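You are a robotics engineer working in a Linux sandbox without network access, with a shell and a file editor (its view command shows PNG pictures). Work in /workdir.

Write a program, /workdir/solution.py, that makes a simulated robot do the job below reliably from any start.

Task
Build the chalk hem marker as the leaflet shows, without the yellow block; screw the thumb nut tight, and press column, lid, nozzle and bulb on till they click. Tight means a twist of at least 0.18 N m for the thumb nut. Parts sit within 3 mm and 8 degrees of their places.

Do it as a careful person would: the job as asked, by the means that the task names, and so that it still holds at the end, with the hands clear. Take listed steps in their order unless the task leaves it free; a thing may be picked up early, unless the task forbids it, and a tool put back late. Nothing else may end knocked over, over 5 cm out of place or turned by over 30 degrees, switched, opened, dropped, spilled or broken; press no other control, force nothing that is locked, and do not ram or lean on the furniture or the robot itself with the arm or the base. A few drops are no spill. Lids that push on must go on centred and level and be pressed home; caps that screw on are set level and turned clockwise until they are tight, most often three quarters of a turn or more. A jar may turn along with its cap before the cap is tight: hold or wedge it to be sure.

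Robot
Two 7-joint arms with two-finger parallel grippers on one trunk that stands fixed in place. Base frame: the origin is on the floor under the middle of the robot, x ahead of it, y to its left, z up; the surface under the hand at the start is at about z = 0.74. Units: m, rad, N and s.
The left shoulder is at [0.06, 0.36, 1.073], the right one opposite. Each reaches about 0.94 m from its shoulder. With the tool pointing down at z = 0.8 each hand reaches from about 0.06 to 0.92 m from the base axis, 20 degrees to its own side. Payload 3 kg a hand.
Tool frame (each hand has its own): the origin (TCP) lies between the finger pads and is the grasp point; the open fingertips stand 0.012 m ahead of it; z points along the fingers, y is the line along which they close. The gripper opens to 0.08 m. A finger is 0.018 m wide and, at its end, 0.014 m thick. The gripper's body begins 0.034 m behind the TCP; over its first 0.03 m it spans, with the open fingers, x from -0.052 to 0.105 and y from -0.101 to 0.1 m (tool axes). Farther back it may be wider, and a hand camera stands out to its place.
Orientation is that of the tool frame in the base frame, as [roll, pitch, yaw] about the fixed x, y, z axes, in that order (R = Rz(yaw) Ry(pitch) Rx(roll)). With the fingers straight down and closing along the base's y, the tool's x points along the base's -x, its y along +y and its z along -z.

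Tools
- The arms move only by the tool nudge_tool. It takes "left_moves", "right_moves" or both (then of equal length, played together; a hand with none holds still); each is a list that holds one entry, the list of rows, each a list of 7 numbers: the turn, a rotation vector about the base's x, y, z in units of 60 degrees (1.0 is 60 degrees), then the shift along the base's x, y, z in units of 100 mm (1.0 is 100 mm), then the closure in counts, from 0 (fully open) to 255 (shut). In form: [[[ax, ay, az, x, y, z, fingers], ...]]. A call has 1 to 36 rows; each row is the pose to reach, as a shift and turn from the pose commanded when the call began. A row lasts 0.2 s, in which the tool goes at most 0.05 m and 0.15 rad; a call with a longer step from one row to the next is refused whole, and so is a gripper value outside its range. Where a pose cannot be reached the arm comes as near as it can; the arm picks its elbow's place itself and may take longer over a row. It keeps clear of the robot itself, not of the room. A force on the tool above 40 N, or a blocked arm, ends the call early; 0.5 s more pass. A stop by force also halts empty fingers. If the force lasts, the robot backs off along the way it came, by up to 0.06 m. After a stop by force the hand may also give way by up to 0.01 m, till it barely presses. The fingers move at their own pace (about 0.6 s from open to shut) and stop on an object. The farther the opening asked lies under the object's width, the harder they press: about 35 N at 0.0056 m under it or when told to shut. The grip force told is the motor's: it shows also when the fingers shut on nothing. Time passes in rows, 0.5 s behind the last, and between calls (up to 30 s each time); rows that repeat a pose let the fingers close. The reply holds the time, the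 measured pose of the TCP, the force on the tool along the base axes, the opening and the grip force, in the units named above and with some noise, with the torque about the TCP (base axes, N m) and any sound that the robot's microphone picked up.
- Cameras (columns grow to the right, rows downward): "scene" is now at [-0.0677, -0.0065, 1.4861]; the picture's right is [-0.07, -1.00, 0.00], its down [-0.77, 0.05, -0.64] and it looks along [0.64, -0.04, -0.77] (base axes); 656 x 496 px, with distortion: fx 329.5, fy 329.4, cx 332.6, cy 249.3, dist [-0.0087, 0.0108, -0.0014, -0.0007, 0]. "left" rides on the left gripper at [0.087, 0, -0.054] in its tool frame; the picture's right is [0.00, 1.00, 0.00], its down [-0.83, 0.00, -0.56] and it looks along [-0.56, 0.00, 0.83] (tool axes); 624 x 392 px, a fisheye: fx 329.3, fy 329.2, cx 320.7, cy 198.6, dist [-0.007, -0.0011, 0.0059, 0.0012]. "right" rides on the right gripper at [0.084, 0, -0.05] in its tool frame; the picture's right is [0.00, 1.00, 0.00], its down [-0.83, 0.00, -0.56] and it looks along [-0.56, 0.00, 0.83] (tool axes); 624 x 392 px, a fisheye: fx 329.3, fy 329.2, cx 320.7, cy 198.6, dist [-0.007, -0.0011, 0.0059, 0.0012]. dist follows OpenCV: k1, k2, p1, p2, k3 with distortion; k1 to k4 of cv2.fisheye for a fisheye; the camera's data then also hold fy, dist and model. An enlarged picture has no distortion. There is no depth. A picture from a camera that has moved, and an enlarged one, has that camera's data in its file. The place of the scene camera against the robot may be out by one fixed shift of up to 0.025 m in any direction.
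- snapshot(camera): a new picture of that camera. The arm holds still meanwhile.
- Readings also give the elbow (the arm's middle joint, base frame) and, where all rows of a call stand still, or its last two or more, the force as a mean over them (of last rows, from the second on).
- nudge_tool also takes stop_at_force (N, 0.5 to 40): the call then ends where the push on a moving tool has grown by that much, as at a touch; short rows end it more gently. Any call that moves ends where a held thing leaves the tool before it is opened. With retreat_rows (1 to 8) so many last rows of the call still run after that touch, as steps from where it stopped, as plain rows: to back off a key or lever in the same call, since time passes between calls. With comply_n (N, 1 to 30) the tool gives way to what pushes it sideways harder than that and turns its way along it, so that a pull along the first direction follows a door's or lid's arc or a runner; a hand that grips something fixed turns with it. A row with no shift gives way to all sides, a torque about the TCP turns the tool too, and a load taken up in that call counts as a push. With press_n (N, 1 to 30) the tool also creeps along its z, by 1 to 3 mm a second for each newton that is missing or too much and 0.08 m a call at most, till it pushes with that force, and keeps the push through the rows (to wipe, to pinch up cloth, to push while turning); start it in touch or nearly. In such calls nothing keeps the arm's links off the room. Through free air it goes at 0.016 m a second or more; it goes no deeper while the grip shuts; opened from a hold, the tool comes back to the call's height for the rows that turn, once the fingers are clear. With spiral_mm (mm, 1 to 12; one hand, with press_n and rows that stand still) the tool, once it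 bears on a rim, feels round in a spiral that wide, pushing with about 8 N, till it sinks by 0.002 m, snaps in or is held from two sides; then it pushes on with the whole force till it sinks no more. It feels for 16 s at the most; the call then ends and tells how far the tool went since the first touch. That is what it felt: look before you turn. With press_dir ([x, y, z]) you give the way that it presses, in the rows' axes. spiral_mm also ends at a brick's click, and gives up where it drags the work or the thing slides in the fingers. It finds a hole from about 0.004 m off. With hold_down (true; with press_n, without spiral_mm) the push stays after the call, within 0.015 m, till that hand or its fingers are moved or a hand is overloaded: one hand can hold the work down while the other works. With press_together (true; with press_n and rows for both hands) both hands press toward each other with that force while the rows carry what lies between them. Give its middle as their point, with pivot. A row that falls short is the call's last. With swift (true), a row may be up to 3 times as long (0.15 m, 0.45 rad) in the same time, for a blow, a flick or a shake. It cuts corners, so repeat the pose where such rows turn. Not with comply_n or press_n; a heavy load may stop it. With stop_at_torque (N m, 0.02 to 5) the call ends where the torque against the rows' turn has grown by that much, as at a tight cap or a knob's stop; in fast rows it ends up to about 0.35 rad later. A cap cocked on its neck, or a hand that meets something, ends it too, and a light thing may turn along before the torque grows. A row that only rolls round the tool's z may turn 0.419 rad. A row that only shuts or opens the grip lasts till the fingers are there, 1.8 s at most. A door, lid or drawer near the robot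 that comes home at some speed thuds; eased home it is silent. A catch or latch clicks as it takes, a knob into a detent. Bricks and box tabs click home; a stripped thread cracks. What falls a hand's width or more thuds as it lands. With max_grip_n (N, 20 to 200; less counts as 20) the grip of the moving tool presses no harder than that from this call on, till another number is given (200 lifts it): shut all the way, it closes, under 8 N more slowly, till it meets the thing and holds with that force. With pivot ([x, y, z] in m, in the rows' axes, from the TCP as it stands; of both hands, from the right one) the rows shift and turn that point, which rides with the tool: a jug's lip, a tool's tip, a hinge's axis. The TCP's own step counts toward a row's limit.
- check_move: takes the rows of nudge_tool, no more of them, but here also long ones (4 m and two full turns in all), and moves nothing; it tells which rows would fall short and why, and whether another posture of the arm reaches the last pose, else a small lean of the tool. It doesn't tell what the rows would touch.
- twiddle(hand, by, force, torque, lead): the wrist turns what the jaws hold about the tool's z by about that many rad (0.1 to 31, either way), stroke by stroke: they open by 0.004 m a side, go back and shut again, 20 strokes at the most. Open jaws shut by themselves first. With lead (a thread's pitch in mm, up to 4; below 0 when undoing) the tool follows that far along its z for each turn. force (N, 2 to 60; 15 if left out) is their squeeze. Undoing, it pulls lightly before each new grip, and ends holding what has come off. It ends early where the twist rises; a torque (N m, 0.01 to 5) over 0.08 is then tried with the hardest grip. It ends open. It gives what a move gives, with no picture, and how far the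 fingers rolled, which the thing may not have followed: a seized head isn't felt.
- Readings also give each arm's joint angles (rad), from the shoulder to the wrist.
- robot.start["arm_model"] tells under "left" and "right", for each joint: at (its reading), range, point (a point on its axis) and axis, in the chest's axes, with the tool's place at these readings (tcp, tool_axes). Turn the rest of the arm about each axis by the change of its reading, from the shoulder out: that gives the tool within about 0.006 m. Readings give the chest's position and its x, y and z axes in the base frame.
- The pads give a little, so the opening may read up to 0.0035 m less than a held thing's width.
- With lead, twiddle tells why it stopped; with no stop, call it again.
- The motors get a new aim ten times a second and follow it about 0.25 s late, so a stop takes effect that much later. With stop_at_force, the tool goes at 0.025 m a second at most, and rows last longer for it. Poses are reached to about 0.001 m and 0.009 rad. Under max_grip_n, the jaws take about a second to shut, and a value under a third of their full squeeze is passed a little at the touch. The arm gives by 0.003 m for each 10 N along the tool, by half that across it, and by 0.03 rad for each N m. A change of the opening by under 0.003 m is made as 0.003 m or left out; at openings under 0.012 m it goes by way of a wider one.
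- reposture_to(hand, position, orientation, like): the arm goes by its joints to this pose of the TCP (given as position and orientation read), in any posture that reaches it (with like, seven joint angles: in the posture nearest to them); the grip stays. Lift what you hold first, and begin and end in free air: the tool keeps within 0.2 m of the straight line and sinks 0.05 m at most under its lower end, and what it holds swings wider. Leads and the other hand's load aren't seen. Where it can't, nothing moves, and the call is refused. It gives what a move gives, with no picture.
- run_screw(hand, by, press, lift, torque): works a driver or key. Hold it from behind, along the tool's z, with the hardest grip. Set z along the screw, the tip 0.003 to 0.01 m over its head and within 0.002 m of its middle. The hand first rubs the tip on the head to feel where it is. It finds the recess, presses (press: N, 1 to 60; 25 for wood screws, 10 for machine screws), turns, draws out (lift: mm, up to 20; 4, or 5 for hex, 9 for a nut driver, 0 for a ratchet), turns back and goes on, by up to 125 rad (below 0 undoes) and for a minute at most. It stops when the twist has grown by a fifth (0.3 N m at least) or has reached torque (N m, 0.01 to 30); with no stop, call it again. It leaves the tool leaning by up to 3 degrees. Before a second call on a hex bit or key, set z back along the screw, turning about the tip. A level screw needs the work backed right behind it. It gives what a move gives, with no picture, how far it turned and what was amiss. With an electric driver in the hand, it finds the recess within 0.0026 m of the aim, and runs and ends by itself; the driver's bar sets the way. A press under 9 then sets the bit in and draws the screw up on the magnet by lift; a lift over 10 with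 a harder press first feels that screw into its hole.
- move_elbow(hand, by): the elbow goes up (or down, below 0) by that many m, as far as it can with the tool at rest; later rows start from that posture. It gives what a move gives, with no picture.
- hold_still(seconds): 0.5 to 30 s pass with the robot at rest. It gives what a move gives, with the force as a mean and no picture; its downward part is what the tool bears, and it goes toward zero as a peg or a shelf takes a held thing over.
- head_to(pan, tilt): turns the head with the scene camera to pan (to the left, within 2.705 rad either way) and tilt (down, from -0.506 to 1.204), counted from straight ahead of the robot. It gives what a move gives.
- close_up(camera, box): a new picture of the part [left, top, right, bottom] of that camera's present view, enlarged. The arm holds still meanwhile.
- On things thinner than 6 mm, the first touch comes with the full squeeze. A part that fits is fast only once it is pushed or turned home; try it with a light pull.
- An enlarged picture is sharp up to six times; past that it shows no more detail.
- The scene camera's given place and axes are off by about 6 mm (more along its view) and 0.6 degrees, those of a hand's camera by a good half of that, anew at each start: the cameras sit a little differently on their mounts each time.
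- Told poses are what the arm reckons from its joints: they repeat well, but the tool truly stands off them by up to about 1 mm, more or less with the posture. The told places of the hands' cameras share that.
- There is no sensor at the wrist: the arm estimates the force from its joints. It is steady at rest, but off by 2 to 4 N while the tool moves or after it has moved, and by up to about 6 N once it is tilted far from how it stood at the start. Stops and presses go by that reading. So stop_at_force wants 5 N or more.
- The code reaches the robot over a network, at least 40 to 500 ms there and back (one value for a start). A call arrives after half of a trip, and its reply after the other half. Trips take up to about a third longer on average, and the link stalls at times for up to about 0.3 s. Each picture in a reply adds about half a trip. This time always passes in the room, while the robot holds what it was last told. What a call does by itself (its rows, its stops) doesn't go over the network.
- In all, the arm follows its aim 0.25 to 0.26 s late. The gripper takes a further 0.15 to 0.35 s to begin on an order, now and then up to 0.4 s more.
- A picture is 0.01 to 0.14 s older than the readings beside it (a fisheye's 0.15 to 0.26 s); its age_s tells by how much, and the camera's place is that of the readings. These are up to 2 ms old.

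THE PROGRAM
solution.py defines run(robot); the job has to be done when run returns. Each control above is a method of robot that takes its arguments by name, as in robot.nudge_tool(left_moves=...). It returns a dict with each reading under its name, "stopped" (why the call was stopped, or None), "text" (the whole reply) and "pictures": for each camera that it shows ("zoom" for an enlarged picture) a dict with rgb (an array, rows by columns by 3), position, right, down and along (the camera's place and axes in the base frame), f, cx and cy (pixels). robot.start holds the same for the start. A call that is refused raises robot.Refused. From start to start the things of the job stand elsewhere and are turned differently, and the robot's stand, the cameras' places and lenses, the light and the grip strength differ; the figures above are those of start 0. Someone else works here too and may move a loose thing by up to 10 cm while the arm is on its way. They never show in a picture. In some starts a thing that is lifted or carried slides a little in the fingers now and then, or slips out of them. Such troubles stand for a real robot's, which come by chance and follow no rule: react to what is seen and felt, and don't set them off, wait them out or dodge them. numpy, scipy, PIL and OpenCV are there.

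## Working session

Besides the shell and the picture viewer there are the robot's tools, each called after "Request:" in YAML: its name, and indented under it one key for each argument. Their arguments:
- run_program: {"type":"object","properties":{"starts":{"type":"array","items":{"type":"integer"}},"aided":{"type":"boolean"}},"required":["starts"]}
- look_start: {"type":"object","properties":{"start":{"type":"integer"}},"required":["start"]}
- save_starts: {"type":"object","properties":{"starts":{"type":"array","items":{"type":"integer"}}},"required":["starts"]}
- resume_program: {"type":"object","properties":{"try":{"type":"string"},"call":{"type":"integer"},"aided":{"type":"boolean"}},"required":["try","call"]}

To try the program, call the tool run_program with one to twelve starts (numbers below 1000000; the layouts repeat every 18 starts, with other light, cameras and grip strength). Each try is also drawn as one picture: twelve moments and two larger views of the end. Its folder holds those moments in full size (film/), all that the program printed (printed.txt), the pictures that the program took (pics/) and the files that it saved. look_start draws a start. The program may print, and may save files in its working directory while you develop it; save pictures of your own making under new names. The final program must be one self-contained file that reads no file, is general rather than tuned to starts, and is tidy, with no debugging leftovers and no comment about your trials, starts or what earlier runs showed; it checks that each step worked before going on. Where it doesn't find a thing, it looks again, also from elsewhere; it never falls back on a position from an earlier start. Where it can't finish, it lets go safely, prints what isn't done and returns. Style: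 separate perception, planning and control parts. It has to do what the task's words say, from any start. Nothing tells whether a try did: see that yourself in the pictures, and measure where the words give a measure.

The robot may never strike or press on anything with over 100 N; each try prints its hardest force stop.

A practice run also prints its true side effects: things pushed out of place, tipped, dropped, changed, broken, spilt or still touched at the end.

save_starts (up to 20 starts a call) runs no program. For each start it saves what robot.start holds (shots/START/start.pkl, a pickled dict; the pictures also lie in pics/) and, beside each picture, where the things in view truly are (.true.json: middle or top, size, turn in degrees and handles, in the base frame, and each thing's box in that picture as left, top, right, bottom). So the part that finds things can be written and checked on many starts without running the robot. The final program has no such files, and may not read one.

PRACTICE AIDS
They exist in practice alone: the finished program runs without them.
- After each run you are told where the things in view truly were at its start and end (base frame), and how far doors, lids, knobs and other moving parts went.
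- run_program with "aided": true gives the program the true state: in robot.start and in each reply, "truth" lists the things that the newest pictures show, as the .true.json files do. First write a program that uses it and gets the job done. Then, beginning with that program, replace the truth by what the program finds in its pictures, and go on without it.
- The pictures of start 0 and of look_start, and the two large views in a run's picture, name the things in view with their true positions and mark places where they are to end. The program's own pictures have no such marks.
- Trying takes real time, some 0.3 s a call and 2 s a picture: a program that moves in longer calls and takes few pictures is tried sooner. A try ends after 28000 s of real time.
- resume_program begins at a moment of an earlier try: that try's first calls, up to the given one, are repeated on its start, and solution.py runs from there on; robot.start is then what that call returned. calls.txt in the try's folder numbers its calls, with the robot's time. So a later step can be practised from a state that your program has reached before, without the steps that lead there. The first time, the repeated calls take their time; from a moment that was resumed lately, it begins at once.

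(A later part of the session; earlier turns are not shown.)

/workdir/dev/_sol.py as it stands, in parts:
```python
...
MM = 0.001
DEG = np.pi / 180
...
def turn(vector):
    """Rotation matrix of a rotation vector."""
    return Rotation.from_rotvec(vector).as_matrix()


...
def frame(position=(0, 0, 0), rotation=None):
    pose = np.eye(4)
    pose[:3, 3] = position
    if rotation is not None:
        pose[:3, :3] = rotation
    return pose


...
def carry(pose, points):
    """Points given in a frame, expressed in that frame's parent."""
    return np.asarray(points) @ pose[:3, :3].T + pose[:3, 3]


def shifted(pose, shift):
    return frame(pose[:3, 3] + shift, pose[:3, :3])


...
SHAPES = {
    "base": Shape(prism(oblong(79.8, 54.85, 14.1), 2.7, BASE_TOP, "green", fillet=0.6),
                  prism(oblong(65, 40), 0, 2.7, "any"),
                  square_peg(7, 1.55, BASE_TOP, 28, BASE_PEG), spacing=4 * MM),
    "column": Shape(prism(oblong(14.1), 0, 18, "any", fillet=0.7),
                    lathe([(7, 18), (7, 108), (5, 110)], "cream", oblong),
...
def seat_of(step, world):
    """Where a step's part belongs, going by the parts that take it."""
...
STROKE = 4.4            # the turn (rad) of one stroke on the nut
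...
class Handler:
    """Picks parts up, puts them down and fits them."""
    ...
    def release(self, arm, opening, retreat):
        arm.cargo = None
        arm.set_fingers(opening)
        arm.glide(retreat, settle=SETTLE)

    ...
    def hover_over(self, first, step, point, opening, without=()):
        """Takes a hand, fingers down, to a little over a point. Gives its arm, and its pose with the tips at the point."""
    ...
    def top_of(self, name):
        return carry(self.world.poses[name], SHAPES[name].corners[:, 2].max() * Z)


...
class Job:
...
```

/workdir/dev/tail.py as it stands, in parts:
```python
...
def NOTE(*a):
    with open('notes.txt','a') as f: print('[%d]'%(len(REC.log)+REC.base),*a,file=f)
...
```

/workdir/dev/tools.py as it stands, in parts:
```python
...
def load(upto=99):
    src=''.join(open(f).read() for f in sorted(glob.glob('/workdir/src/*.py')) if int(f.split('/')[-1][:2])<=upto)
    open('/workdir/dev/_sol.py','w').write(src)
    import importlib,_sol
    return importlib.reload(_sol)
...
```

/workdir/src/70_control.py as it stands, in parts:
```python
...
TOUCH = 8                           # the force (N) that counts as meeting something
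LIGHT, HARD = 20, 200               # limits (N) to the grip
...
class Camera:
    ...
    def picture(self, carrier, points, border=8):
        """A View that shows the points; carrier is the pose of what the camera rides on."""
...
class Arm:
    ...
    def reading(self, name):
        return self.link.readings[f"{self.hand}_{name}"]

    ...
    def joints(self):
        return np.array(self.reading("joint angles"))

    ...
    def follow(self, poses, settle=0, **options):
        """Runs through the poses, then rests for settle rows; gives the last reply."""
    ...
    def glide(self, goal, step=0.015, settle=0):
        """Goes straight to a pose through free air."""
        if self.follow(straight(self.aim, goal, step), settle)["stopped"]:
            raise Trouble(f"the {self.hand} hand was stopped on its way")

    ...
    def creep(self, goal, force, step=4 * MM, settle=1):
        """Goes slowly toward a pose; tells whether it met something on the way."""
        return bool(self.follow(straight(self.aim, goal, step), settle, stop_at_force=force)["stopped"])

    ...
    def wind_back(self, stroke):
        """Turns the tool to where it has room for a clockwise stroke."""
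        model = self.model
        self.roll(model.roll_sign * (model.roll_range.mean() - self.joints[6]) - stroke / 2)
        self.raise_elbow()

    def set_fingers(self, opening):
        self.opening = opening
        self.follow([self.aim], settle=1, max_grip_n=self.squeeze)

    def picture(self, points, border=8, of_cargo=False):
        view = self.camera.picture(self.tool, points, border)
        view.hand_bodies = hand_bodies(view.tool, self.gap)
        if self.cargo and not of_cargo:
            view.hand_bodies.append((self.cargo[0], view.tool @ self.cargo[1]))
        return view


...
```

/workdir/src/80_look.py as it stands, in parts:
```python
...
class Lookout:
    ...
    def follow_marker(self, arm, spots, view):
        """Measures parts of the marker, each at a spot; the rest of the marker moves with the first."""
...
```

```bash
cd /workdir; cat > dev/t42.py <<'E'
import pickle,glob,sys,numpy as np,os
r=sys.argv[1]
st,log=pickle.load(open(r+'/log.pkl','rb'))
last=None
for i,(n,k,q) in enumerate(log):
    if isinstance(q,dict) and q.get('truth'):
        t=q['truth']
        items=t if isinstance(t,list) else list(t.values())
        s=[x for x in items if 'nut' in str(x.get('name',x))]
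        if s and str(s)!=last and int(sys.argv[2])<=i<=int(sys.argv[3]): print(i,s); last=str(s)
E
python3 dev/t42.py runs/021_start38 110 360 | cut -c1-400
```

```text
110 [{'name': 'thumb nut', 'centre': [0.589, 0.267, 0.754], 'size': [0.03, 0.03, 0.011], 'yaw': 96.0, 'tilt': 0, 'foot_top_z': [0.749, 0.76]}]
118 [{'name': 'thumb nut', 'centre': [0.589, 0.267, 0.766], 'size': [0.03, 0.03, 0.011], 'yaw': 96.0, 'tilt': 0, 'foot_top_z': [0.761, 0.772]}]
119 [{'name': 'thumb nut', 'centre': [0.635, -0.042, 0.863], 'size': [0.03, 0.03, 0.011], 'yaw': -48.0, 'tilt': 0, 'foot_top_z': [0.857, 0.868]}]
120 [{'name': 'thumb nut', 'centre': [0.648, -0.128, 0.925], 'size': [0.03, 0.03, 0.011], 'yaw': -88.0, 'tilt': 0, 'foot_top_z': [0.919, 0.93]}]
121 [{'name': 'thumb nut', 'centre': [0.648, -0.128, 0.907], 'size': [0.03, 0.03, 0.011], 'yaw': -89.0, 'tilt': 0, 'foot_top_z': [0.901, 0.912]}]
124 [{'name': 'thumb nut', 'centre': [0.646, -0.127, 0.908], 'size': [0.03, 0.03, 0.011], 'yaw': -88.0, 'tilt': 1, 'foot_top_z': [0.903, 0.914]}]
125 [{'name': 'thumb nut', 'centre': [0.646, -0.127, 0.896], 'size': [0.03, 0.03, 0.011], 'yaw': -88.0, 'tilt': 1, 'foot_top_z': [0.89, 0.901]}]
126 [{'name': 'thumb nut', 'centre': [0.646, -0.127, 0.894], 'size': [0.03, 0.03, 0.011], 'yaw': -88.0, 'tilt': 1, 'foot_top_z': [0.888, 0.899]}]
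127 [{'name': 'thumb nut', 'centre': [0.648, -0.129, 0.886], 'size': [0.03, 0.03, 0.011], 'yaw': -88.0, 'tilt': 0, 'foot_top_z': [0.881, 0.892]}]
136 [{'name': 'thumb nut', 'centre': [0.648, -0.129, 0.886], 'size': [0.03, 0.03, 0.011], 'yaw': 135.0, 'tilt': 0, 'foot_top_z': [0.881, 0.892]}]
137 [{'name': 'thumb nut', 'centre': [0.648, -0.129, 0.886], 'size': [0.03, 0.03, 0.011], 'yaw': 21.0, 'tilt': 0, 'foot_top_z': [0.88, 0.891]}]
141 [{'name': 'thumb nut', 'centre': [0.647, -0.129, 0.885], 'size': [0.03, 0.03, 0.011], 'yaw': -118.0, 'tilt': 0, 'foot_top_z': [0.88, 0.891]}]
142 [{'name': 'thumb nut', 'centre': [0.647, -0.129, 0.885], 'size': [0.03, 0.03, 0.011], 'yaw': 127.0, 'tilt': 0, 'foot_top_z': [0.879, 0.891]}]
143 [{'name': 'thumb nut', 'centre': [0.647, -0.129, 0.885], 'size': [0.03, 0.03, 0.011], 'yaw': 127.0, 'tilt': 0, 'foot_top_z': [0.88, 0.891]}]
146 [{'name': 'thumb nut', 'centre': [0.647, -0.129, 0.885], 'size': [0.03, 0.03, 0.011], 'yaw': -5.0, 'tilt': 0, 'foot_top_z': [0.879, 0.89]}]
147 [{'name': 'thumb nut', 'centre': [0.647, -0.129, 0.884], 'size': [0.03, 0.03, 0.011], 'yaw': -120.0, 'tilt': 0, 'foot_top_z': [0.879, 0.89]}]
151 [{'name': 'thumb nut', 'centre': [0.646, -0.129, 0.884], 'size': [0.03, 0.03, 0.011], 'yaw': 111.0, 'tilt': 0, 'foot_top_z': [0.878, 0.889]}]
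152 [{'name': 'thumb nut', 'centre': [0.645, -0.129, 0.884], 'size': [0.03, 0.03, 0.011], 'yaw': 0.0, 'tilt': 0, 'foot_top_z': [0.878, 0.889]}]
156 [{'name': 'thumb nut', 'centre': [0.645, -0.129, 0.883], 'size': [0.03, 0.03, 0.011], 'yaw': -132.0, 'tilt': 0, 'foot_top_z': [0.878, 0.889]}]
157 [{'name': 'thumb nut', 'centre': [0.646, -0.129, 0.883], 'size': [0.03, 0.03, 0.011], 'yaw': 120.0, 'tilt': 0, 'foot_top_z': [0.877, 0.889]}]
158 [{'name': 'thumb nut', 'centre': [0.645, -0.129, 0.883], 'size': [0.03, 0.03, 0.011], 'yaw': 120.0, 'tilt': 0, 'foot_top_z': [0.877, 0.888]}]
161 [{'name': 'thumb nut', 'centre': [0.645, -0.129, 0.883], 'size': [0.03, 0.03, 0.011], 'yaw': -9.0, 'tilt': 0, 'foot_top_z': [0.877, 0.888]}]
162 [{'name': 'thumb nut', 'centre': [0.645, -0.129, 0.882], 'size': [0.03, 0.03, 0.011], 'yaw': -120.0, 'tilt': 0, 'foot_top_z': [0.877, 0.888]}]
163 [{'name': 'thumb nut', 'centre': [0.645, -0.129, 0.882], 'size': [0.03, 0.03, 0.011], 'yaw': -121.0, 'tilt': 0, 'foot_top_z': [0.877, 0.888]}]
166 [{'name': 'thumb nut', 'centre': [0.645, -0.129, 0.882], 'size': [0.03, 0.03, 0.011], 'yaw': 113.0, 'tilt': 0, 'foot_top_z': [0.876, 0.888]}]
167 [{'name': 'thumb nut', 'centre': [0.645, -0.129, 0.882], 'size': [0.03, 0.03, 0.011], 'yaw': 0.0, 'tilt': 0, 'foot_top_z': [0.876, 0.887]}]
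168 [{'name': 'thumb nut', 'centre': [0.645, -0.129, 0.882], 'size': [0.03, 0.03, 0.011], 'yaw': -1.0, 'tilt': 0, 'foot_top_z': [0.876, 0.887]}]
171 [{'name': 'thumb nut', 'centre': [0.645, -0.129, 0.881], 'size': [0.03, 0.03, 0.011], 'yaw': -126.0, 'tilt': 0, 'foot_top_z': [0.876, 0.887]}]
172 [{'name': 'thumb nut', 'centre': [0.645, -0.129, 0.881], 'size': [0.03, 0.03, 0.011], 'yaw': 120.0, 'tilt': 0, 'foot_top_z': [0.875, 0.887]}]
173 [{'name': 'thumb nut', 'centre': [0.645, -0.129, 0.881], 'size': [0.03, 0.03, 0.011], 'yaw': 120.0, 'tilt': 0, 'foot_top_z': [0.875, 0.886]}]
176 [{'name': 'thumb nut', 'centre': [0.645, -0.129, 0.881], 'size': [0.03, 0.03, 0.011], 'yaw': -6.0, 'tilt': 0, 'foot_top_z': [0.875, 0.886]}]
177 [{'name': 'thumb nut', 'centre': [0.645, -0.129, 0.88], 'size': [0.03, 0.03, 0.011], 'yaw': -108.0, 'tilt': 0, 'foot_top_z': [0.875, 0.886]}]
181 [{'name': 'thumb nut', 'centre': [0.644, -0.129, 0.88], 'size': [0.03, 0.03, 0.011], 'yaw': -109.0, 'tilt': 0, 'foot_top_z': [0.875, 0.886]}]
194 [{'name': 'thumb nut', 'centre': [0.645, -0.129, 0.881], 'size': [0.03, 0.03, 0.011], 'yaw': -112.0, 'tilt': 1, 'foot_top_z': [0.875, 0.886]}]
195 [{'name': 'thumb nut', 'centre': [0.629, -0.122, 0.88], 'size': [0.03, 0.03, 0.011], 'yaw': -121.0, 'tilt': 0, 'foot_top_z': [0.875, 0.886]}]
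197 [{'name': 'thumb nut', 'centre': [0.618, -0.155, 0.883], 'size': [0.03, 0.03, 0.011], 'yaw': -117.0, 'tilt': 6, 'foot_top_z': [0.876, 0.891]}]
198 [{'name': 'thumb nut', 'centre': [0.614, -0.163, 0.88], 'size': [0.03, 0.03, 0.011], 'yaw': -107.0, 'tilt': 0, 'foot_top_z': [0.875, 0.886]}]
201 [{'name': 'thumb nut', 'centre': [0.613, -0.164, 0.88], 'size': [0.03, 0.03, 0.011], 'yaw': -107.0, 'tilt': 0, 'foot_top_z': [0.875, 0.886]}]
202 [{'name': 'thumb nut', 'centre': [0.614, -0.164, 0.88], 'size': [0.03, 0.03, 0.011], 'yaw': -108.0, 'tilt': 0, 'foot_top_z': [0.875, 0.886]}]
203 [{'name': 'thumb nut', 'centre': [0.613, -0.165, 0.88], 'size': [0.03, 0.03, 0.011], 'yaw': -108.0, 'tilt': 0, 'foot_top_z': [0.875, 0.886]}]
206 [{'name': 'thumb nut', 'centre': [0.613, -0.166, 0.88], 'size': [0.03, 0.03, 0.011], 'yaw': -108.0, 'tilt': 0, 'foot_top_z': [0.875, 0.886]}]
207 [{'name': 'thumb nut', 'centre': [0.613, -0.165, 0.88], 'size': [0.03, 0.03, 0.011], 'yaw': -108.0, 'tilt': 0, 'foot_top_z': [0.875, 0.886]}]
208 [{'name': 'thumb nut', 'centre': [0.613, -0.166, 0.88], 'size': [0.03, 0.03, 0.011], 'yaw': -108.0, 'tilt': 0, 'foot_top_z': [0.875, 0.886]}]
228 [{'name': 'thumb nut', 'centre': [0.612, -0.166, 0.88], 'size': [0.03, 0.03, 0.011], 'yaw': -110.0, 'tilt': 0, 'foot_top_z': [0.875, 0.886]}]
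229 [{'name': 'thumb nut', 'centre': [0.612, -0.166, 0.88], 'size': [0.03, 0.03, 0.011], 'yaw': -112.0, 'tilt': 0, 'foot_top_z': [0.875, 0.886]}]
233 [{'name': 'thumb nut', 'centre': [0.612, -0.166, 0.88], 'size': [0.03, 0.03, 0.011], 'yaw': -113.0, 'tilt': 0, 'foot_top_z': [0.875, 0.886]}]
238 [{'name': 'thumb nut', 'centre': [0.612, -0.167, 0.88], 'size': [0.03, 0.03, 0.011], 'yaw': -114.0, 'tilt': 0, 'foot_top_z': [0.875, 0.886]}]
239 [{'name': 'thumb nut', 'centre': [0.612, -0.166, 0.88], 'size': [0.03, 0.03, 0.011], 'yaw': -114.0, 'tilt': 0, 'foot_top_z': [0.875, 0.886]}]
240 [{'name': 'thumb nut', 'centre': [0.611, -0.167, 0.88], 'size': [0.03, 0.03, 0.011], 'yaw': -114.0, 'tilt': 0, 'foot_top_z': [0.875, 0.886]}]
243 [{'name': 'thumb nut', 'centre': [0.611, -0.166, 0.88], 'size': [0.03, 0.03, 0.011], 'yaw': -115.0, 'tilt': 0, 'foot_top_z': [0.875, 0.886]}]
245 [{'name': 'thumb nut', 'centre': [0.611, -0.167, 0.88], 'size': [0.03, 0.03, 0.011], 'yaw': -115.0, 'tilt': 0, 'foot_top_z': [0.875, 0.886]}]
248 [{'name': 'thumb nut', 'centre': [0.611, -0.167, 0.88], 'size': [0.03, 0.03, 0.011], 'yaw': -117.0, 'tilt': 0, 'foot_top_z': [0.875, 0.886]}]
253 [{'name': 'thumb nut', 'centre': [0.611, -0.167, 0.88], 'size': [0.03, 0.03, 0.011], 'yaw': -118.0, 'tilt': 0, 'foot_top_z': [0.875, 0.886]}]
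254 [{'name': 'thumb nut', 'centre': [0.611, -0.166, 0.88], 'size': [0.03, 0.03, 0.011], 'yaw': -118.0, 'tilt': 0, 'foot_top_z': [0.875, 0.886]}]
255 [{'name': 'thumb nut', 'centre': [0.61, -0.167, 0.88], 'size': [0.03, 0.03, 0.011], 'yaw': -118.0, 'tilt': 0, 'foot_top_z': [0.875, 0.886]}]
258 [{'name': 'thumb nut', 'centre': [0.611, -0.167, 0.88], 'size': [0.03, 0.03, 0.011], 'yaw': -118.0, 'tilt': 0, 'foot_top_z': [0.875, 0.886]}]
259 [{'name': 'thumb nut', 'centre': [0.611, -0.167, 0.88], 'size': [0.03, 0.03, 0.011], 'yaw': -119.0, 'tilt': 0, 'foot_top_z': [0.875, 0.886]}]
264 [{'name': 'thumb nut', 'centre': [0.611, -0.167, 0.88], 'size': [0.03, 0.03, 0.011], 'yaw': -120.0, 'tilt': 0, 'foot_top_z': [0.875, 0.886]}]
265 [{'name': 'thumb nut', 'centre': [0.611, -0.168, 0.88], 'size': [0.03, 0.03, 0.011], 'yaw': -119.0, 'tilt': 0, 'foot_top_z': [0.875, 0.886]}]
268 [{'name': 'thumb nut', 'centre': [0.611, -0.167, 0.88], 'size': [0.03, 0.03, 0.011], 'yaw': -120.0, 'tilt': 0, 'foot_top_z': [0.875, 0.886]}]
269 [{'name': 'thumb nut', 'centre': [0.61, -0.167, 0.88], 'size': [0.03, 0.03, 0.011], 'yaw': -120.0, 'tilt': 0, 'foot_top_z': [0.875, 0.886]}]
275 [{'name': 'thumb nut', 'centre': [0.611, -0.167, 0.88], 'size': [0.03, 0.03, 0.011], 'yaw': -120.0, 'tilt': 0, 'foot_top_z': [0.875, 0.886]}]
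278 [{'name': 'thumb nut', 'centre': [0.611, -0.167, 0.88], 'size': [0.03, 0.03, 0.011], 'yaw': -121.0, 'tilt': 0, 'foot_top_z': [0.875, 0.886]}]
279 [{'name': 'thumb nut', 'centre': [0.609, -0.167, 0.88], 'size': [0.03, 0.03, 0.011], 'yaw': -121.0, 'tilt': 0, 'foot_top_z': [0.875, 0.886]}]
283 [{'name': 'thumb nut', 'centre': [0.609, -0.167, 0.88], 'size': [0.03, 0.03, 0.011], 'yaw': -122.0, 'tilt': 0, 'foot_top_z': [0.875, 0.886]}]
284 [{'name': 'thumb nut', 'centre': [0.609, -0.167, 0.88], 'size': [0.03, 0.03, 0.011], 'yaw': -121.0, 'tilt': 0, 'foot_top_z': [0.875, 0.886]}]
285 [{'name': 'thumb nut', 'centre': [0.61, -0.167, 0.88], 'size': [0.03, 0.03, 0.011], 'yaw': -121.0, 'tilt': 0, 'foot_top_z': [0.875, 0.886]}]
288 [{'name': 'thumb nut', 'centre': [0.611, -0.167, 0.88], 'size': [0.03, 0.03, 0.011], 'yaw': -121.0, 'tilt': 0, 'foot_top_z': [0.875, 0.886]}]
289 [{'name': 'thumb nut', 'centre': [0.611, -0.167, 0.88], 'size': [0.03, 0.03, 0.011], 'yaw': -122.0, 'tilt': 0, 'foot_top_z': [0.875, 0.886]}]
290 [{'name': 'thumb nut', 'centre': [0.61, -0.167, 0.88], 'size': [0.03, 0.03, 0.011], 'yaw': -122.0, 'tilt': 0, 'foot_top_z': [0.875, 0.886]}]
295 [{'name': 'thumb nut', 'centre': [0.611, -0.166, 0.88], 'size': [0.03, 0.03, 0.011], 'yaw': -122.0, 'tilt': 0, 'foot_top_z': [0.875, 0.886]}]
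296 [{'name': 'thumb nut', 'centre': [0.611, -0.167, 0.88], 'size': [0.03, 0.03, 0.011], 'yaw': -121.0, 'tilt': 0, 'foot_top_z': [0.875, 0.886]}]
298 [{'name': 'thumb nut', 'centre': [0.61, -0.167, 0.88], 'size': [0.03, 0.03, 0.011], 'yaw': -122.0, 'tilt': 0, 'foot_top_z': [0.875, 0.886]}]
305 [{'name': 'thumb nut', 'centre': [0.611, -0.166, 0.88], 'size': [0.03, 0.03, 0.011], 'yaw': -122.0, 'tilt': 0, 'foot_top_z': [0.875, 0.886]}]
308 [{'name': 'thumb nut', 'centre': [0.611, -0.167, 0.88], 'size': [0.03, 0.03, 0.011], 'yaw': -123.0, 'tilt': 0, 'foot_top_z': [0.875, 0.886]}]
309 [{'name': 'thumb nut', 'centre': [0.61, -0.166, 0.88], 'size': [0.03, 0.03, 0.011], 'yaw': -124.0, 'tilt': 0, 'foot_top_z': [0.875, 0.886]}]
310 [{'name': 'thumb nut', 'centre': [0.61, -0.167, 0.88], 'size': [0.03, 0.03, 0.011], 'yaw': -124.0, 'tilt': 0, 'foot_top_z': [0.875, 0.886]}]
315 [{'name': 'thumb nut', 'centre': [0.611, -0.166, 0.88], 'size': [0.03, 0.03, 0.011], 'yaw': -124.0, 'tilt': 0, 'foot_top_z': [0.875, 0.886]}]
318 [{'name': 'thumb nut', 'centre': [0.611, -0.167, 0.88], 'size': [0.03, 0.03, 0.011], 'yaw': -124.0, 'tilt': 0, 'foot_top_z': [0.875, 0.886]}]
329 [{'name': 'thumb nut', 'centre': [0.611, -0.167, 0.88], 'size': [0.03, 0.03, 0.011], 'yaw': -125.0, 'tilt': 0, 'foot_top_z': [0.875, 0.886]}]
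330 [{'name': 'thumb nut', 'centre': [0.61, -0.167, 0.88], 'size': [0.03, 0.03, 0.011], 'yaw': -125.0, 'tilt': 0, 'foot_top_z': [0.875, 0.886]}]
334 [{'name': 'thumb nut', 'centre': [0.61, -0.167, 0.88], 'size': [0.03, 0.03, 0.011], 'yaw': -126.0, 'tilt': 0, 'foot_top_z': [0.875, 0.886]}]
342 [{'name': 'thumb nut', 'centre': [0.611, -0.166, 0.88], 'size': [0.03, 0.03, 0.011], 'yaw': -126.0, 'tilt': 0, 'foot_top_z': [0.875, 0.886]}]
```

```bash
cd /workdir; cat build.sh; cat > dev/x_nut2.py <<'E'
def _truth(self):
    t={x['name']:x for x in self.rig.link.readings.get('truth',[])}
    n=t.get('thumb nut'); b=next((v for k,v in t.items() if 'base' in k),None)
    return 'nut %s z%s base %s %s'%(n and n['yaw'],n and n['foot_top_z'][0],b and b['yaw'],n and n['centre'][:2])
def _screw(self, arm, step):
    world = self.world
    arm, pose = self.hover_over(arm, step, seat_of(step, world)[:3, 3] + 2.5 * MM * Z, 0.06)
    before, view = seat_of(step, world), arm.picture(carry(world.poses["sleeve"], SHAPES["sleeve"].corners), 25)
    self.lookout.follow_marker(arm, {"sleeve": self.top_of("sleeve")}, view)
    world.poses[step.name] = seat_of(step, world)
    pose = shifted(pose, (world.poses[step.name] - before)[:3, 3])
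    arm.glide(shifted(pose, 0.02 * Z))
    arm.creep(pose, TOUCH)
    centre=pose[:3,3].copy()
    M=lambda: arm.reading('ft_torque')[2]
    def nutyaw(): return next(x for x in self.rig.link.readings['truth'] if x['name']=='thumb nut')
    def back():
        arm.squeeze=HARD; arm.set_fingers(0.06); m=M()
        arm.wind_back(STROKE)
        c=nutyaw()['centre']
        if np.hypot(c[0]-arm.aim[0,3],c[1]-arm.aim[1,3])>0.004: centre[:2]=c[:2]
        p=arm.aim.copy(); p[:3,3]=centre; arm.glide(p,settle=2)
        return m
    def stroke(label,G,T,angle,rate):
        arm.squeeze=G; arm.set_fingers(0.0); m0=M(); g=arm.reading('finger_force'); y0=nutyaw()['yaw']; t0=arm.tool
        q0=arm.joints[6]; aim=arm.aim
        angles=np.linspace(0,angle,int(np.ceil(angle/rate))+1)[1:]
        r=arm.follow([aim@frame(rotation=turn(a*Z)) for a in angles],1,stop_at_torque=T,max_grip_n=G)
        rolled=abs(arm.joints[6]-q0); m1=M(); F=arm.reading('wrist_force'); tr=_truth(self); gap=arm.gap
        slip=(rolled/DEG-(y0-nutyaw()['yaw'])+180)%360-180
        m2=back()
        NOTE(label,'G%d/%d T%.2f'%(G,g,T),'STOP' if r['stopped'] else '-','rolled %.2f slip %.0f'%(rolled,slip),'M %.2f %.2f %.2f'%(m0,m1,m2),'gap',gap,'F',F,tr,(r['stopped'] or '')[20:90] if label=='run' else '')
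        return slip
    back()
    for k in range(30):
        slip=stroke('run',25,(0.15,0.2)[k%2],STROKE,0.3)
        if nutyaw()['foot_top_z'][0]<0.8765 and abs(slip)>12: break
    for k in range(2):
        stroke('tight',20,0.15,1.6,0.3); stroke('tight',28,0.2,1.6,0.3); stroke('slow',200,0.25,0.6,0.02); stroke('slow',200,0.2,0.6,0.04)
        arm.squeeze=HARD; arm.set_fingers(0.0); ms=[M()]; aim=arm.aim
        for a in np.arange(1,8)*0.075:
            arm.follow([aim@frame(rotation=turn(a*Z))],1); ms.append(M())
        g=arm.reading('finger_force'); tr=_truth(self)
        NOTE('saw g%d'%g,ms,back(),tr)
    self.release(arm, 0.06, shifted(arm.aim, 0.04 * Z))
    raise SystemExit
Handler.screw=_screw
def _wind_up(self): pass
Job.wind_up=_wind_up
_run2=run
def run(robot):
    try: _run2(robot)
    except SystemExit: pass
E
./build.sh dev/tail.py dev/x_nut2.py; python3 dev/undefined.py; python3 -c "
import pickle
st,log=pickle.load(open('runs/021_start38/log.pkl','rb'))
print([x['name'] for x in log[180][2]['truth']])"
```

```text
#!/bin/bash
# build.sh [extra files...] -> solution.py  (no args: final)
cd /workdir; cat src/*.py "$@" > solution.py; python3 -c "import ast;ast.parse(open('solution.py').read())"
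undefined REC in NOTE
undefined REC in DRAW
undefined REC in _do_marked
unused ['SOUND', '_RESUME_HOOK', '_tb', 'side']
unused methods ['_RESUME_HOOK']
unknown attrs []
['hem marker base', 'blue gauge block', 'red gauge block', 'marker carriage', 'top sleeve', 'chalk jar', 'chalk sieve', 'feed pipe', 'scale column', 'thumb nut', 'jar lid', 'fan nozzle', 'puffer bulb', 'hem marker work board', 'hem marker leaflet', 'yellow gauge block']
```

Request:
run_program:
  starts: [38,59,47,36,40,43]
  aided: true

```text
start 38: the program ran to its end; ended at 742 s after 310 calls; force stops 0; side effects: none; picture: runs/022_start38/film.png
truly, at the start (base frame, m): hem marker base middle [0.636, -0.081, 0.763], turned -89.0 degrees; blue gauge block middle [0.678, 0.329, 0.76], turned 32.0 degrees; red gauge block middle [0.467, 0.247, 0.756], turned -9.0 degrees; marker carriage middle [0.527, -0.257, 0.764], turned 87.0 degrees; top sleeve middle [0.456, 0.035, 0.76], turned 172.0 degrees; chalk jar middle [0.443, -0.179, 0.77], turned -24.0 degrees; chalk sieve middle [0.61, -0.406, 0.755], turned 23.0 degrees; feed pipe middle [0.5, -0.382, 0.759], turned 3.0 degrees; scale column middle [0.684, 0.07, 0.811], turned -89.0 degrees; thumb nut middle [0.589, 0.267, 0.754], turned 96.0 degrees; jar lid middle [0.595, -0.462, 0.756], turned 11.0 degrees; fan nozzle middle [0.732, -0.329, 0.76], turned 106.0 degrees; puffer bulb middle [0.489, -0.055, 0.766], turned -154.0 degrees; hem marker work board middle [0.596, -0.081, 0.75], turned -89.0 degrees; yellow gauge block middle [0.683, 0.16, 0.759], turned -79.0 degrees
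truly, at the end (base frame, m): hem marker base middle [0.632, -0.081, 0.763], turned -92.0 degrees; blue gauge block middle [0.643, -0.129, 0.795], turned -92.0 degrees; red gauge block middle [0.643, -0.129, 0.816], turned 89.0 degrees; marker carriage middle [0.634, -0.082, 0.838], turned -92.0 degrees; top sleeve middle [0.643, -0.13, 0.864], turned 178.0 degrees; chalk jar middle [0.443, -0.179, 0.77], turned -24.0 degrees; chalk sieve middle [0.61, -0.406, 0.755], turned 23.0 degrees; feed pipe middle [0.5, -0.382, 0.759], turned 3.0 degrees; scale column middle [0.643, -0.129, 0.826], turned -91.0 degrees; thumb nut middle [0.643, -0.129, 0.88], turned -115.0 degrees; jar lid middle [0.595, -0.462, 0.756], turned 11.0 degrees; fan nozzle middle [0.731, -0.328, 0.76], turned 105.0 degrees; puffer bulb middle [0.49, -0.054, 0.766], turned -153.0 degrees; hem marker work board middle [0.596, -0.081, 0.75], turned -89.0 degrees; hem marker leaflet middle [0.945, -0.13, 0.873], turned -75.0 degrees; yellow gauge block middle [0.683, 0.16, 0.759], turned -79.0 degrees
Looking again: the part slipped out of the right hand.
Looking again: the column does not keep still.
real 2046 s, cpu 82 s

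start 59: the program ran to its end; ended at 574 s after 274 calls; force stops 0; side effects: none; picture: runs/022_start59/film.png
truly, at the start (base frame, m): hem marker base middle [0.735, 0.06, 0.763], turned -90.0 degrees; blue gauge block middle [0.572, 0.281, 0.763], turned -38.0 degrees; red gauge block middle [0.794, 0.41, 0.756], turned -148.0 degrees; marker carriage middle [0.581, 0.149, 0.764], turned -87.0 degrees; top sleeve middle [0.829, 0.12, 0.76], turned 20.0 degrees; chalk jar middle [0.545, -0.084, 0.77], turned -156.0 degrees; chalk sieve middle [0.658, -0.268, 0.755], turned 115.0 degrees; feed pipe middle [0.86, -0.175, 0.755], turned 165.0 degrees; scale column middle [0.785, 0.21, 0.811], turned -90.0 degrees; thumb nut middle [0.761, 0.357, 0.754], turned 140.0 degrees; jar lid middle [0.737, -0.327, 0.756], turned 14.0 degrees; fan nozzle middle [0.659, -0.17, 0.76], turned -74.0 degrees; puffer bulb middle [0.846, -0.073, 0.766], turned 102.0 degrees; hem marker work board middle [0.695, 0.06, 0.75], turned -90.0 degrees; yellow gauge block middle [0.785, 0.3, 0.759], turned -80.0 degrees
truly, at the end (base frame, m): hem marker base middle [0.73, 0.055, 0.763], turned -91.0 degrees; blue gauge block middle [0.742, 0.008, 0.795], turned 178.0 degrees; red gauge block middle [0.742, 0.007, 0.816], turned 89.0 degrees; marker carriage middle [0.732, 0.054, 0.838], turned -92.0 degrees; top sleeve middle [0.741, 0.007, 0.864], turned 88.0 degrees; chalk jar middle [0.545, -0.084, 0.77], turned -156.0 degrees; chalk sieve middle [0.658, -0.268, 0.755], turned 115.0 degrees; feed pipe middle [0.872, -0.18, 0.746], turned 131.0 degrees; scale column middle [0.741, 0.007, 0.826], turned 179.0 degrees; thumb nut middle [0.741, 0.007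, 0.88], turned 26.0 degrees; jar lid middle [0.737, -0.327, 0.756], turned 14.0 degrees; fan nozzle middle [0.659, -0.17, 0.76], turned -74.0 degrees; puffer bulb middle [0.846, -0.074, 0.766], turned 101.0 degrees; hem marker work board middle [0.695, 0.06, 0.75], turned -90.0 degrees; hem marker leaflet middle [1.035, -0.003, 0.873], turned -103.0 degrees; yellow gauge block middle [0.785, 0.3, 0.759], turned -80.0 degrees
real 1652 s, cpu 57 s

start 47: the program ran to its end; ended at 536 s after 276 calls; force stops 0; side effects: none; picture: runs/022_start47/film.png
truly, at the start (base frame, m): hem marker base middle [0.585, 0.01, 0.763], turned -90.0 degrees; blue gauge block middle [0.694, 0.239, 0.763], turned -121.0 degrees; red gauge block middle [0.41, 0.296, 0.756], turned -44.0 degrees; marker carriage middle [0.425, 0.023, 0.764], turned -130.0 degrees; top sleeve middle [0.396, -0.08, 0.76], turned -150.0 degrees; chalk jar middle [0.393, -0.173, 0.77], turned -148.0 degrees; chalk sieve middle [0.469, -0.283, 0.755], turned -42.0 degrees; feed pipe middle [0.52, -0.383, 0.755], turned 151.0 degrees; scale column middle [0.635, 0.16, 0.811], turned -90.0 degrees; thumb nut middle [0.564, 0.237, 0.754], turned -19.0 degrees; jar lid middle [0.622, -0.372, 0.756], turned -146.0 degrees; fan nozzle middle [0.534, -0.253, 0.76], turned -84.0 degrees; puffer bulb middle [0.777, -0.003, 0.757], turned -118.0 degrees; yellow gauge block middle [0.635, 0.25, 0.759], turned -80.0 degrees; hem marker work board middle [0.545, 0.01, 0.75], turned -90.0 degrees
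truly, at the end (base frame, m): hem marker base middle [0.584, 0.01, 0.763], turned -91.0 degrees; blue gauge block middle [0.596, -0.038, 0.795], turned 89.0 degrees; red gauge block middle [0.596, -0.038, 0.816], turned 89.0 degrees; marker carriage middle [0.586, 0.008, 0.838], turned -92.0 degrees; top sleeve middle [0.595, -0.039, 0.864], turned 179.0 degrees; chalk jar middle [0.393, -0.173, 0.77], turned -148.0 degrees; chalk sieve middle [0.469, -0.283, 0.755], turned -42.0 degrees; feed pipe middle [0.524, -0.387, 0.754], turned 156.0 degrees; scale column middle [0.595, -0.038, 0.826], turned 179.0 degrees; thumb nut middle [0.595, -0.038, 0.88], turned 131.0 degrees; jar lid middle [0.622, -0.372, 0.756], turned -145.0 degrees; fan nozzle middle [0.534, -0.253, 0.76], turned -84.0 degrees; puffer bulb middle [0.777, -0.003, 0.757], turned -118.0 degrees; hem marker work board middle [0.545, 0.01, 0.75], turned -90.0 degrees; hem marker leaflet middle [0.896, -0.015, 0.873], turned -99.0 degrees; yellow gauge block middle [0.635, 0.25, 0.759], turned -80.0 degrees
real 1504 s, cpu 52 s

start 36: the program ran to its end; ended at 558 s after 273 calls; force stops 0; side effects: none; picture: runs/022_start36/film.png
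truly, at the start (base frame, m): hem marker base middle [0.588, -0.028, 0.763], turned -90.0 degrees; blue gauge block middle [0.426, 0.265, 0.763], turned -176.0 degrees; red gauge block middle [0.635, 0.377, 0.754], turned -15.0 degrees; marker carriage middle [0.436, -0.014, 0.764], turned -43.0 degrees; top sleeve middle [0.685, 0.12, 0.76], turned -51.0 degrees; chalk jar middle [0.408, -0.127, 0.77], turned -161.0 degrees; chalk sieve middle [0.588, -0.304, 0.755], turned -50.0 degrees; feed pipe middle [0.403, -0.281, 0.759], turned 5.0 degrees; scale column middle [0.638, 0.122, 0.811], turned -90.0 degrees; thumb nut middle [0.523, 0.216, 0.754], turned 164.0 degrees; jar lid middle [0.422, -0.385, 0.756], turned 82.0 degrees; fan nozzle middle [0.672, -0.379, 0.76], turned 112.0 degrees; puffer bulb middle [0.693, -0.125, 0.766], turned 142.0 degrees; yellow gauge block middle [0.638, 0.212, 0.759], turned -80.0 degrees; hem marker work board middle [0.548, -0.028, 0.75], turned -90.0 degrees; hem marker leaflet middle [0.853, 0.059, 0.873], turned -85.0 degrees
truly, at the end (base frame, m): hem marker base middle [0.588, -0.028, 0.763], turned -90.0 degrees; blue gauge block middle [0.601, -0.076, 0.795], turned 180.0 degrees; red gauge block middle [0.601, -0.076, 0.816], turned -1.0 degrees; marker carriage middle [0.591, -0.03, 0.838], turned -92.0 degrees; top sleeve middle [0.6, -0.077, 0.864], turned -1.0 degrees; chalk jar middle [0.408, -0.127, 0.77], turned -161.0 degrees; chalk sieve middle [0.588, -0.304, 0.755], turned -50.0 degrees; feed pipe middle [0.403, -0.281, 0.759], turned 5.0 degrees; scale column middle [0.601, -0.076, 0.826], turned 0.0 degrees; thumb nut middle [0.601, -0.076, 0.88], turned -49.0 degrees; jar lid middle [0.422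, -0.385, 0.756], turned 82.0 degrees; fan nozzle middle [0.672, -0.379, 0.76], turned 112.0 degrees; puffer bulb middle [0.694, -0.126, 0.766], turned 142.0 degrees; hem marker work board middle [0.548, -0.028, 0.75], turned -90.0 degrees; hem marker leaflet middle [0.853, 0.059, 0.873], turned -85.0 degrees; yellow gauge block middle [0.638, 0.212, 0.759], turned -80.0 degrees
real 1699 s, cpu 49 s

start 40: the program ran to its end; ended at 539 s after 284 calls; force stops 0; side effects: none; picture: runs/022_start40/film.png
truly, at the start (base frame, m): hem marker base middle [0.583, -0.05, 0.763], turned -91.0 degrees; blue gauge block middle [0.674, 0.311, 0.763], turned 129.0 degrees; red gauge block middle [0.565, 0.168, 0.756], turned 99.0 degrees; marker carriage middle [0.419, -0.07, 0.764], turned 157.0 degrees; top sleeve middle [0.394, 0.065, 0.76], turned -103.0 degrees; chalk jar middle [0.53, -0.166, 0.77], turned -122.0 degrees; chalk sieve middle [0.589, -0.368, 0.755], turned 57.0 degrees; feed pipe middle [0.508, -0.348, 0.759], turned -8.0 degrees; scale column middle [0.637, 0.099, 0.811], turned -91.0 degrees; thumb nut middle [0.713, 0.194, 0.753], turned 40.0 degrees; jar lid middle [0.433, -0.424, 0.756], turned -71.0 degrees; fan nozzle middle [0.503, -0.426, 0.76], turned -158.0 degrees; puffer bulb middle [0.698, 0.12, 0.766], turned -91.0 degrees; yellow gauge block middle [0.638, 0.189, 0.759], turned -81.0 degrees; hem marker work board middle [0.543, -0.05, 0.75], turned -91.0 degrees; hem marker leaflet middle [0.877, -0.001, 0.873], turned -96.0 degrees
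truly, at the end (base frame, m): hem marker base middle [0.583, -0.051, 0.763], turned -92.0 degrees; blue gauge block middle [0.593, -0.099, 0.795], turned -3.0 degrees; red gauge block middle [0.593, -0.099, 0.816], turned -2.0 degrees; marker carriage middle [0.584, -0.052, 0.838], turned -93.0 degrees; top sleeve middle [0.593, -0.099, 0.864], turned 178.0 degrees; chalk jar middle [0.53, -0.166, 0.77], turned -122.0 degrees; chalk sieve middle [0.589, -0.367, 0.755], turned 57.0 degrees; feed pipe middle [0.508, -0.348, 0.759], turned -8.0 degrees; scale column middle [0.593, -0.099, 0.826], turned 178.0 degrees; thumb nut middle [0.593, -0.099, 0.88], turned -84.0 degrees; jar lid middle [0.433, -0.424, 0.756], turned -71.0 degrees; fan nozzle middle [0.503, -0.426, 0.76], turned -158.0 degrees; puffer bulb middle [0.698, 0.122, 0.766], turned -90.0 degrees; hem marker work board middle [0.544, -0.049, 0.75], turned -91.0 degrees; hem marker leaflet middle [0.877, -0.001, 0.873], turned -96.0 degrees; yellow gauge block middle [0.638, 0.189, 0.759], turned -81.0 degrees
real 1525 s, cpu 44 s

start 43: the program ran to its end; ended at 530 s after 267 calls; force stops 0; side effects: none; picture: runs/022_start43/film.png
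truly, at the start (base frame, m): hem marker base middle [0.563, 0.028, 0.763], turned 33.0 degrees; blue gauge block middle [0.733, 0.171, 0.763], turned -42.0 degrees; red gauge block middle [0.671, 0.244, 0.756], turned -44.0 degrees; marker carriage middle [0.5, -0.19, 0.764], turned 1.0 degrees; top sleeve middle [0.751, 0.007, 0.76], turned 163.0 degrees; chalk jar middle [0.613, -0.211, 0.77], turned 100.0 degrees; chalk sieve middle [0.745, -0.355, 0.755], turned 114.0 degrees; feed pipe middle [0.462, -0.263, 0.755], turned 98.0 degrees; scale column middle [0.687, 0.106, 0.811], turned -87.0 degrees; thumb nut middle [0.592, 0.222, 0.754], turned 83.0 degrees; jar lid middle [0.5, -0.382, 0.756], turned -25.0 degrees; fan nozzle middle [0.626, -0.353, 0.76], turned 73.0 degrees; puffer bulb middle [0.746, 0.109, 0.766], turned -38.0 degrees; yellow gauge block middle [0.682, 0.196, 0.759], turned -77.0 degrees; hem marker work board middle [0.605, -0.049, 0.75], turned -87.0 degrees
truly, at the end (base frame, m): hem marker base middle [0.563, 0.028, 0.763], turned 33.0 degrees; blue gauge block middle [0.596, 0.065, 0.795], turned -57.0 degrees; red gauge block middle [0.596, 0.064, 0.816], turned 33.0 degrees; marker carriage middle [0.562, 0.032, 0.838], turned 31.0 degrees; top sleeve middle [0.597, 0.065, 0.864], turned -148.0 degrees; chalk jar middle [0.613, -0.211, 0.77], turned 100.0 degrees; chalk sieve middle [0.745, -0.355, 0.755], turned 114.0 degrees; feed pipe middle [0.462, -0.265, 0.754], turned 100.0 degrees; scale column middle [0.596, 0.065, 0.826], turned -57.0 degrees; thumb nut middle [0.596, 0.065, 0.88], turned -127.0 degrees; jar lid middle [0.5, -0.382, 0.756], turned -25.0 degrees; fan nozzle middle [0.626, -0.353, 0.76], turned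 73.0 degrees; puffer bulb middle [0.745, 0.109, 0.766], turned -38.0 degrees; hem marker work board middle [0.605, -0.049, 0.75], turned -87.0 degrees; yellow gauge block middle [0.682, 0.196, 0.759], turned -77.0 degrees; hem marker leaflet middle [0.931, -0.153, 0.873], turned -88.0 degrees
real 1567 s, cpu 48 s
```

```bash
cd /workdir; for r in runs/022_start38 runs/022_start59 runs/022_start36; do echo "== $r"; grep -E "\] (run|tight|slow|saw) " $r/notes.txt | sed -E 's/F \[[^]]*\] //; s/gap 0\.0//; s/\[0\.([0-9]+), (-?)0\.([0-9]+)\]/\1,\2\3/' | cut -c1-150; done
```

```text
== runs/022_start38
[204] run G25/23 T0.15 - rolled 4.11 slip -17 M 0.00 0.06 0.02 296 nut 19.0 z0.88 base -90.0 646,-129 
[211] run G25/22 T0.20 - rolled 4.11 slip -19 M 0.03 0.10 -0.01 287 nut 124.0 z0.879 base -90.0 646,-129 
[218] run G25/23 T0.15 - rolled 4.11 slip -7 M -0.04 -0.08 -0.05 287 nut -118.0 z0.879 base -91.0 644,-129 
[225] run G25/22 T0.20 - rolled 4.11 slip -4 M 0.04 -0.10 -0.11 287 nut 2.0 z0.878 base -91.0 645,-129 
[232] run G25/23 T0.15 - rolled 4.12 slip -4 M 0.04 -0.12 -0.03 287 nut 122.0 z0.877 base -91.0 644,-129 
[239] run G25/22 T0.20 - rolled 4.11 slip -3 M 0.00 -0.01 -0.01 287 nut -118.0 z0.877 base -91.0 645,-128 
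[246] run G25/23 T0.15 - rolled 4.10 slip -16 M 0.01 -0.03 0.04 294 nut -9.0 z0.876 base -91.0 646,-128 
[251] tight G20/17 T0.15 - rolled 1.49 slip -13 M -0.02 -0.04 -0.02 287 nut -107.0 z0.876 base -91.0 645,-128 
[256] tight G28/29 T0.20 - rolled 1.49 slip -7 M 0.02 0.01 -0.05 291 nut 162.0 z0.876 base -92.0 643,-128 
[261] slow G200/29 T0.25 - rolled 0.55 slip -2 M -0.07 -0.01 0.01 292 nut 128.0 z0.876 base -92.0 643,-129 
[266] slow G200/30 T0.20 - rolled 0.56 slip -2 M -0.10 -0.07 -0.05 292 nut 94.0 z0.875 base -92.0 643,-129 
[277] saw g30 [-0.01, -0.02, -0.05, -0.01, -0.13, -0.07, -0.03, 0.07] 0.08 nut 63.0 z0.875 base -92.0 643,-129
[282] tight G20/17 T0.15 - rolled 1.49 slip -7 M -0.03 0.00 0.04 291 nut -29.0 z0.875 base -92.0 643,-129 
[287] tight G28/30 T0.20 STOP rolled 0.92 slip -7 M -0.07 0.07 0.06 287 nut -89.0 z0.875 base -92.0 643,-129 
[292] slow G200/30 T0.25 STOP rolled 0.30 slip -2 M 0.05 0.01 0.01 287 nut -108.0 z0.875 base -92.0 643,-129 
[297] slow G200/30 T0.20 STOP rolled 0.01 slip 1 M -0.04 -0.26 -0.10 292 nut -108.0 z0.875 base -92.0 643,-129 
[308] saw g29 [-0.03, 0.07, 0.09, 0.0, 0.04, 0.25, 0.3, 0.23] -0.09 nut -115.0 z0.875 base -92.0 643,-129
== runs/022_start59
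[148] run G25/22 T0.15 STOP rolled 1.42 slip -2 M 0.08 0.14 0.15 289 nut -23.0 z0.881 base -91.0 746,011 ft hand): the torque grew by the amount asked
[155] run G25/23 T0.20 - rolled 4.14 slip -15 M 0.16 0.18 0.22 286 nut 85.0 z0.88 base -90.0 743,009 
[162] run G25/22 T0.15 STOP rolled 3.07 slip -11 M 0.16 0.16 0.13 289 nut -101.0 z0.879 base -89.0 745,008 ft hand): the torque grew by the amount ask
[169] run G25/22 T0.20 - rolled 4.14 slip -6 M 0.21 0.20 0.23 286 nut 17.0 z0.879 base -90.0 745,008 
[174] run G25/23 T0.15 STOP rolled 2.08 slip -8 M 0.15 0.12 0.09 294 nut -110.0 z0.878 base -90.0 743,008 ft hand): the torque grew by the amount aske
[179] run G25/23 T0.20 STOP rolled 1.20 slip -5 M 0.05 0.21 0.17 292 nut 176.0 z0.878 base -91.0 742,007 ft hand): the torque grew by the amount asked
[184] run G25/23 T0.15 STOP rolled 0.37 slip -2 M 0.09 0.20 0.17 294 nut 153.0 z0.878 base -91.0 742,007 ft hand): the torque grew by the amount asked
[189] run G25/21 T0.20 STOP rolled 0.66 slip -2 M 0.08 0.15 0.12 294 nut 113.0 z0.878 base -91.0 742,007 ft hand): the torque grew by the amount asked
[196] run G25/23 T0.15 - rolled 4.13 slip -15 M 0.18 0.08 0.05 297 nut -139.0 z0.877 base -91.0 742,007 
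[203] run G25/21 T0.20 - rolled 4.14 slip -15 M 0.16 0.13 0.13 294 nut -32.0 z0.877 base -91.0 742,007 
[210] run G25/23 T0.15 STOP rolled 4.14 slip -16 M 0.14 0.35 0.37 286 nut 75.0 z0.876 base -91.0 742,007 ft hand): the torque grew by the amount asked
[215] tight G20/17 T0.15 - rolled 1.50 slip -6 M 0.09 0.16 0.17 294 nut -17.0 z0.876 base -91.0 742,007 
[220] tight G28/23 T0.20 STOP rolled 0.98 slip -5 M 0.02 0.08 0.06 292 nut -78.0 z0.876 base -91.0 742,007 
[225] slow G200/38 T0.25 - rolled 0.56 slip -2 M 0.14 0.23 0.28 286 nut -112.0 z0.875 base -91.0 742,007 
[230] slow G200/38 T0.20 - rolled 0.56 slip -2 M 0.20 0.07 0.10 286 nut -146.0 z0.875 base -91.0 741,007 
[241] saw g39 [0.17, 0.15, 0.1, 0.03, 0.12, 0.15, 0.16, 0.17] 0.18 nut -176.0 z0.875 base -91.0 741,007
[246] tight G20/16 T0.15 - rolled 1.50 slip -5 M 0.13 0.25 0.23 292 nut 93.0 z0.875 base -91.0 741,007 
[251] tight G28/23 T0.20 STOP rolled 0.79 slip 0 M 0.10 0.04 0.18 286 nut 48.0 z0.875 base -91.0 741,007 
[256] slow G200/38 T0.25 STOP rolled 0.02 slip -1 M 0.18 0.04 0.14 289 nut 46.0 z0.875 base -91.0 741,007 
[261] slow G200/38 T0.20 STOP rolled 0.01 slip -1 M 0.25 0.16 0.16 286 nut 44.0 z0.875 base -91.0 741,007 
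[272] saw g39 [0.15, 0.44, 0.44, 0.55, 0.51, 0.61, 0.52, 0.55] 0.24 nut 26.0 z0.875 base -91.0 741,007
== runs/022_start36
[152] run G25/21 T0.15 STOP rolled 2.14 slip -12 M 0.12 0.17 0.16 289 nut -173.0 z0.881 base -90.0 601,-076 ft hand): the torque grew by the amount as
[159] run G25/21 T0.20 - rolled 4.05 slip -20 M 0.10 0.15 0.09 296 nut -65.0 z0.88 base -90.0 601,-076 
[164] run G25/22 T0.15 STOP rolled 2.17 slip -11 M 0.08 0.26 0.08 296 nut 160.0 z0.879 base -90.0 601,-076 ft hand): the torque grew by the amount ask
[171] run G25/22 T0.20 - rolled 4.04 slip -19 M 0.07 0.03 0.05 296 nut -91.0 z0.879 base -90.0 601,-076 
[178] run G25/23 T0.15 STOP rolled 2.32 slip -14 M 0.10 0.17 0.25 296 nut 122.0 z0.878 base -90.0 601,-076 ft hand): the torque grew by the amount ask
[185] run G25/23 T0.20 - rolled 4.05 slip -20 M 0.06 -0.02 0.04 296 nut -130.0 z0.878 base -90.0 601,-076 
[190] run G25/22 T0.15 STOP rolled 0.50 slip -3 M 0.00 0.16 0.14 293 nut -162.0 z0.878 base -90.0 601,-076 ft hand): the torque grew by the amount ask
[197] run G25/24 T0.20 - rolled 4.04 slip -19 M 0.19 0.19 0.22 296 nut -53.0 z0.877 base -90.0 601,-076 
[202] run G25/22 T0.15 STOP rolled 2.14 slip -11 M 0.10 0.26 0.29 293 nut 173.0 z0.876 base -90.0 601,-076 ft hand): the torque grew by the amount ask
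[209] run G25/24 T0.20 STOP rolled 2.41 slip -14 M 0.29 0.14 0.15 289 nut 20.0 z0.876 base -90.0 601,-076 ft hand): the torque grew by the amount aske
[214] tight G20/20 T0.15 STOP rolled 0.54 slip -3 M 0.03 0.11 0.08 289 nut -14.0 z0.876 base -90.0 601,-076 
[219] tight G28/24 T0.20 STOP rolled 1.47 slip -7 M 0.05 0.20 0.23 293 nut -105.0 z0.876 base -90.0 601,-076 
[224] slow G200/40 T0.25 STOP rolled 0.29 slip -2 M 0.03 0.21 0.23 289 nut -123.0 z0.876 base -90.0 601,-076 
[229] slow G200/41 T0.20 STOP rolled 0.27 slip -1 M 0.01 0.02 0.03 285 nut -140.0 z0.876 base -90.0 601,-076 
[240] saw g40 [0.13, 0.14, 0.13, 0.03, 0.16, 0.15, 0.12, 0.07] 0.05 nut -170.0 z0.876 base -90.0 601,-076
[245] tight G20/18 T0.15 - rolled 1.47 slip -8 M 0.17 0.01 0.05 293 nut 98.0 z0.875 base -90.0 601,-076 
[250] tight G28/24 T0.20 - rolled 1.47 slip -7 M 0.26 0.27 0.26 293 nut 7.0 z0.875 base -90.0 601,-076 
[255] slow G200/41 T0.25 STOP rolled 0.26 slip -1 M 0.06 0.16 0.19 293 nut -9.0 z0.875 base -90.0 601,-076 
[260] slow G200/40 T0.20 STOP rolled 0.17 slip -1 M 0.11 0.18 0.22 289 nut -20.0 z0.875 base -90.0 601,-076 
[271] saw g40 [0.13, 0.26, 0.12, 0.17, 0.17, 0.21, 0.42, 0.32] 0.02 nut -49.0 z0.875 base -90.0 601,-076
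```

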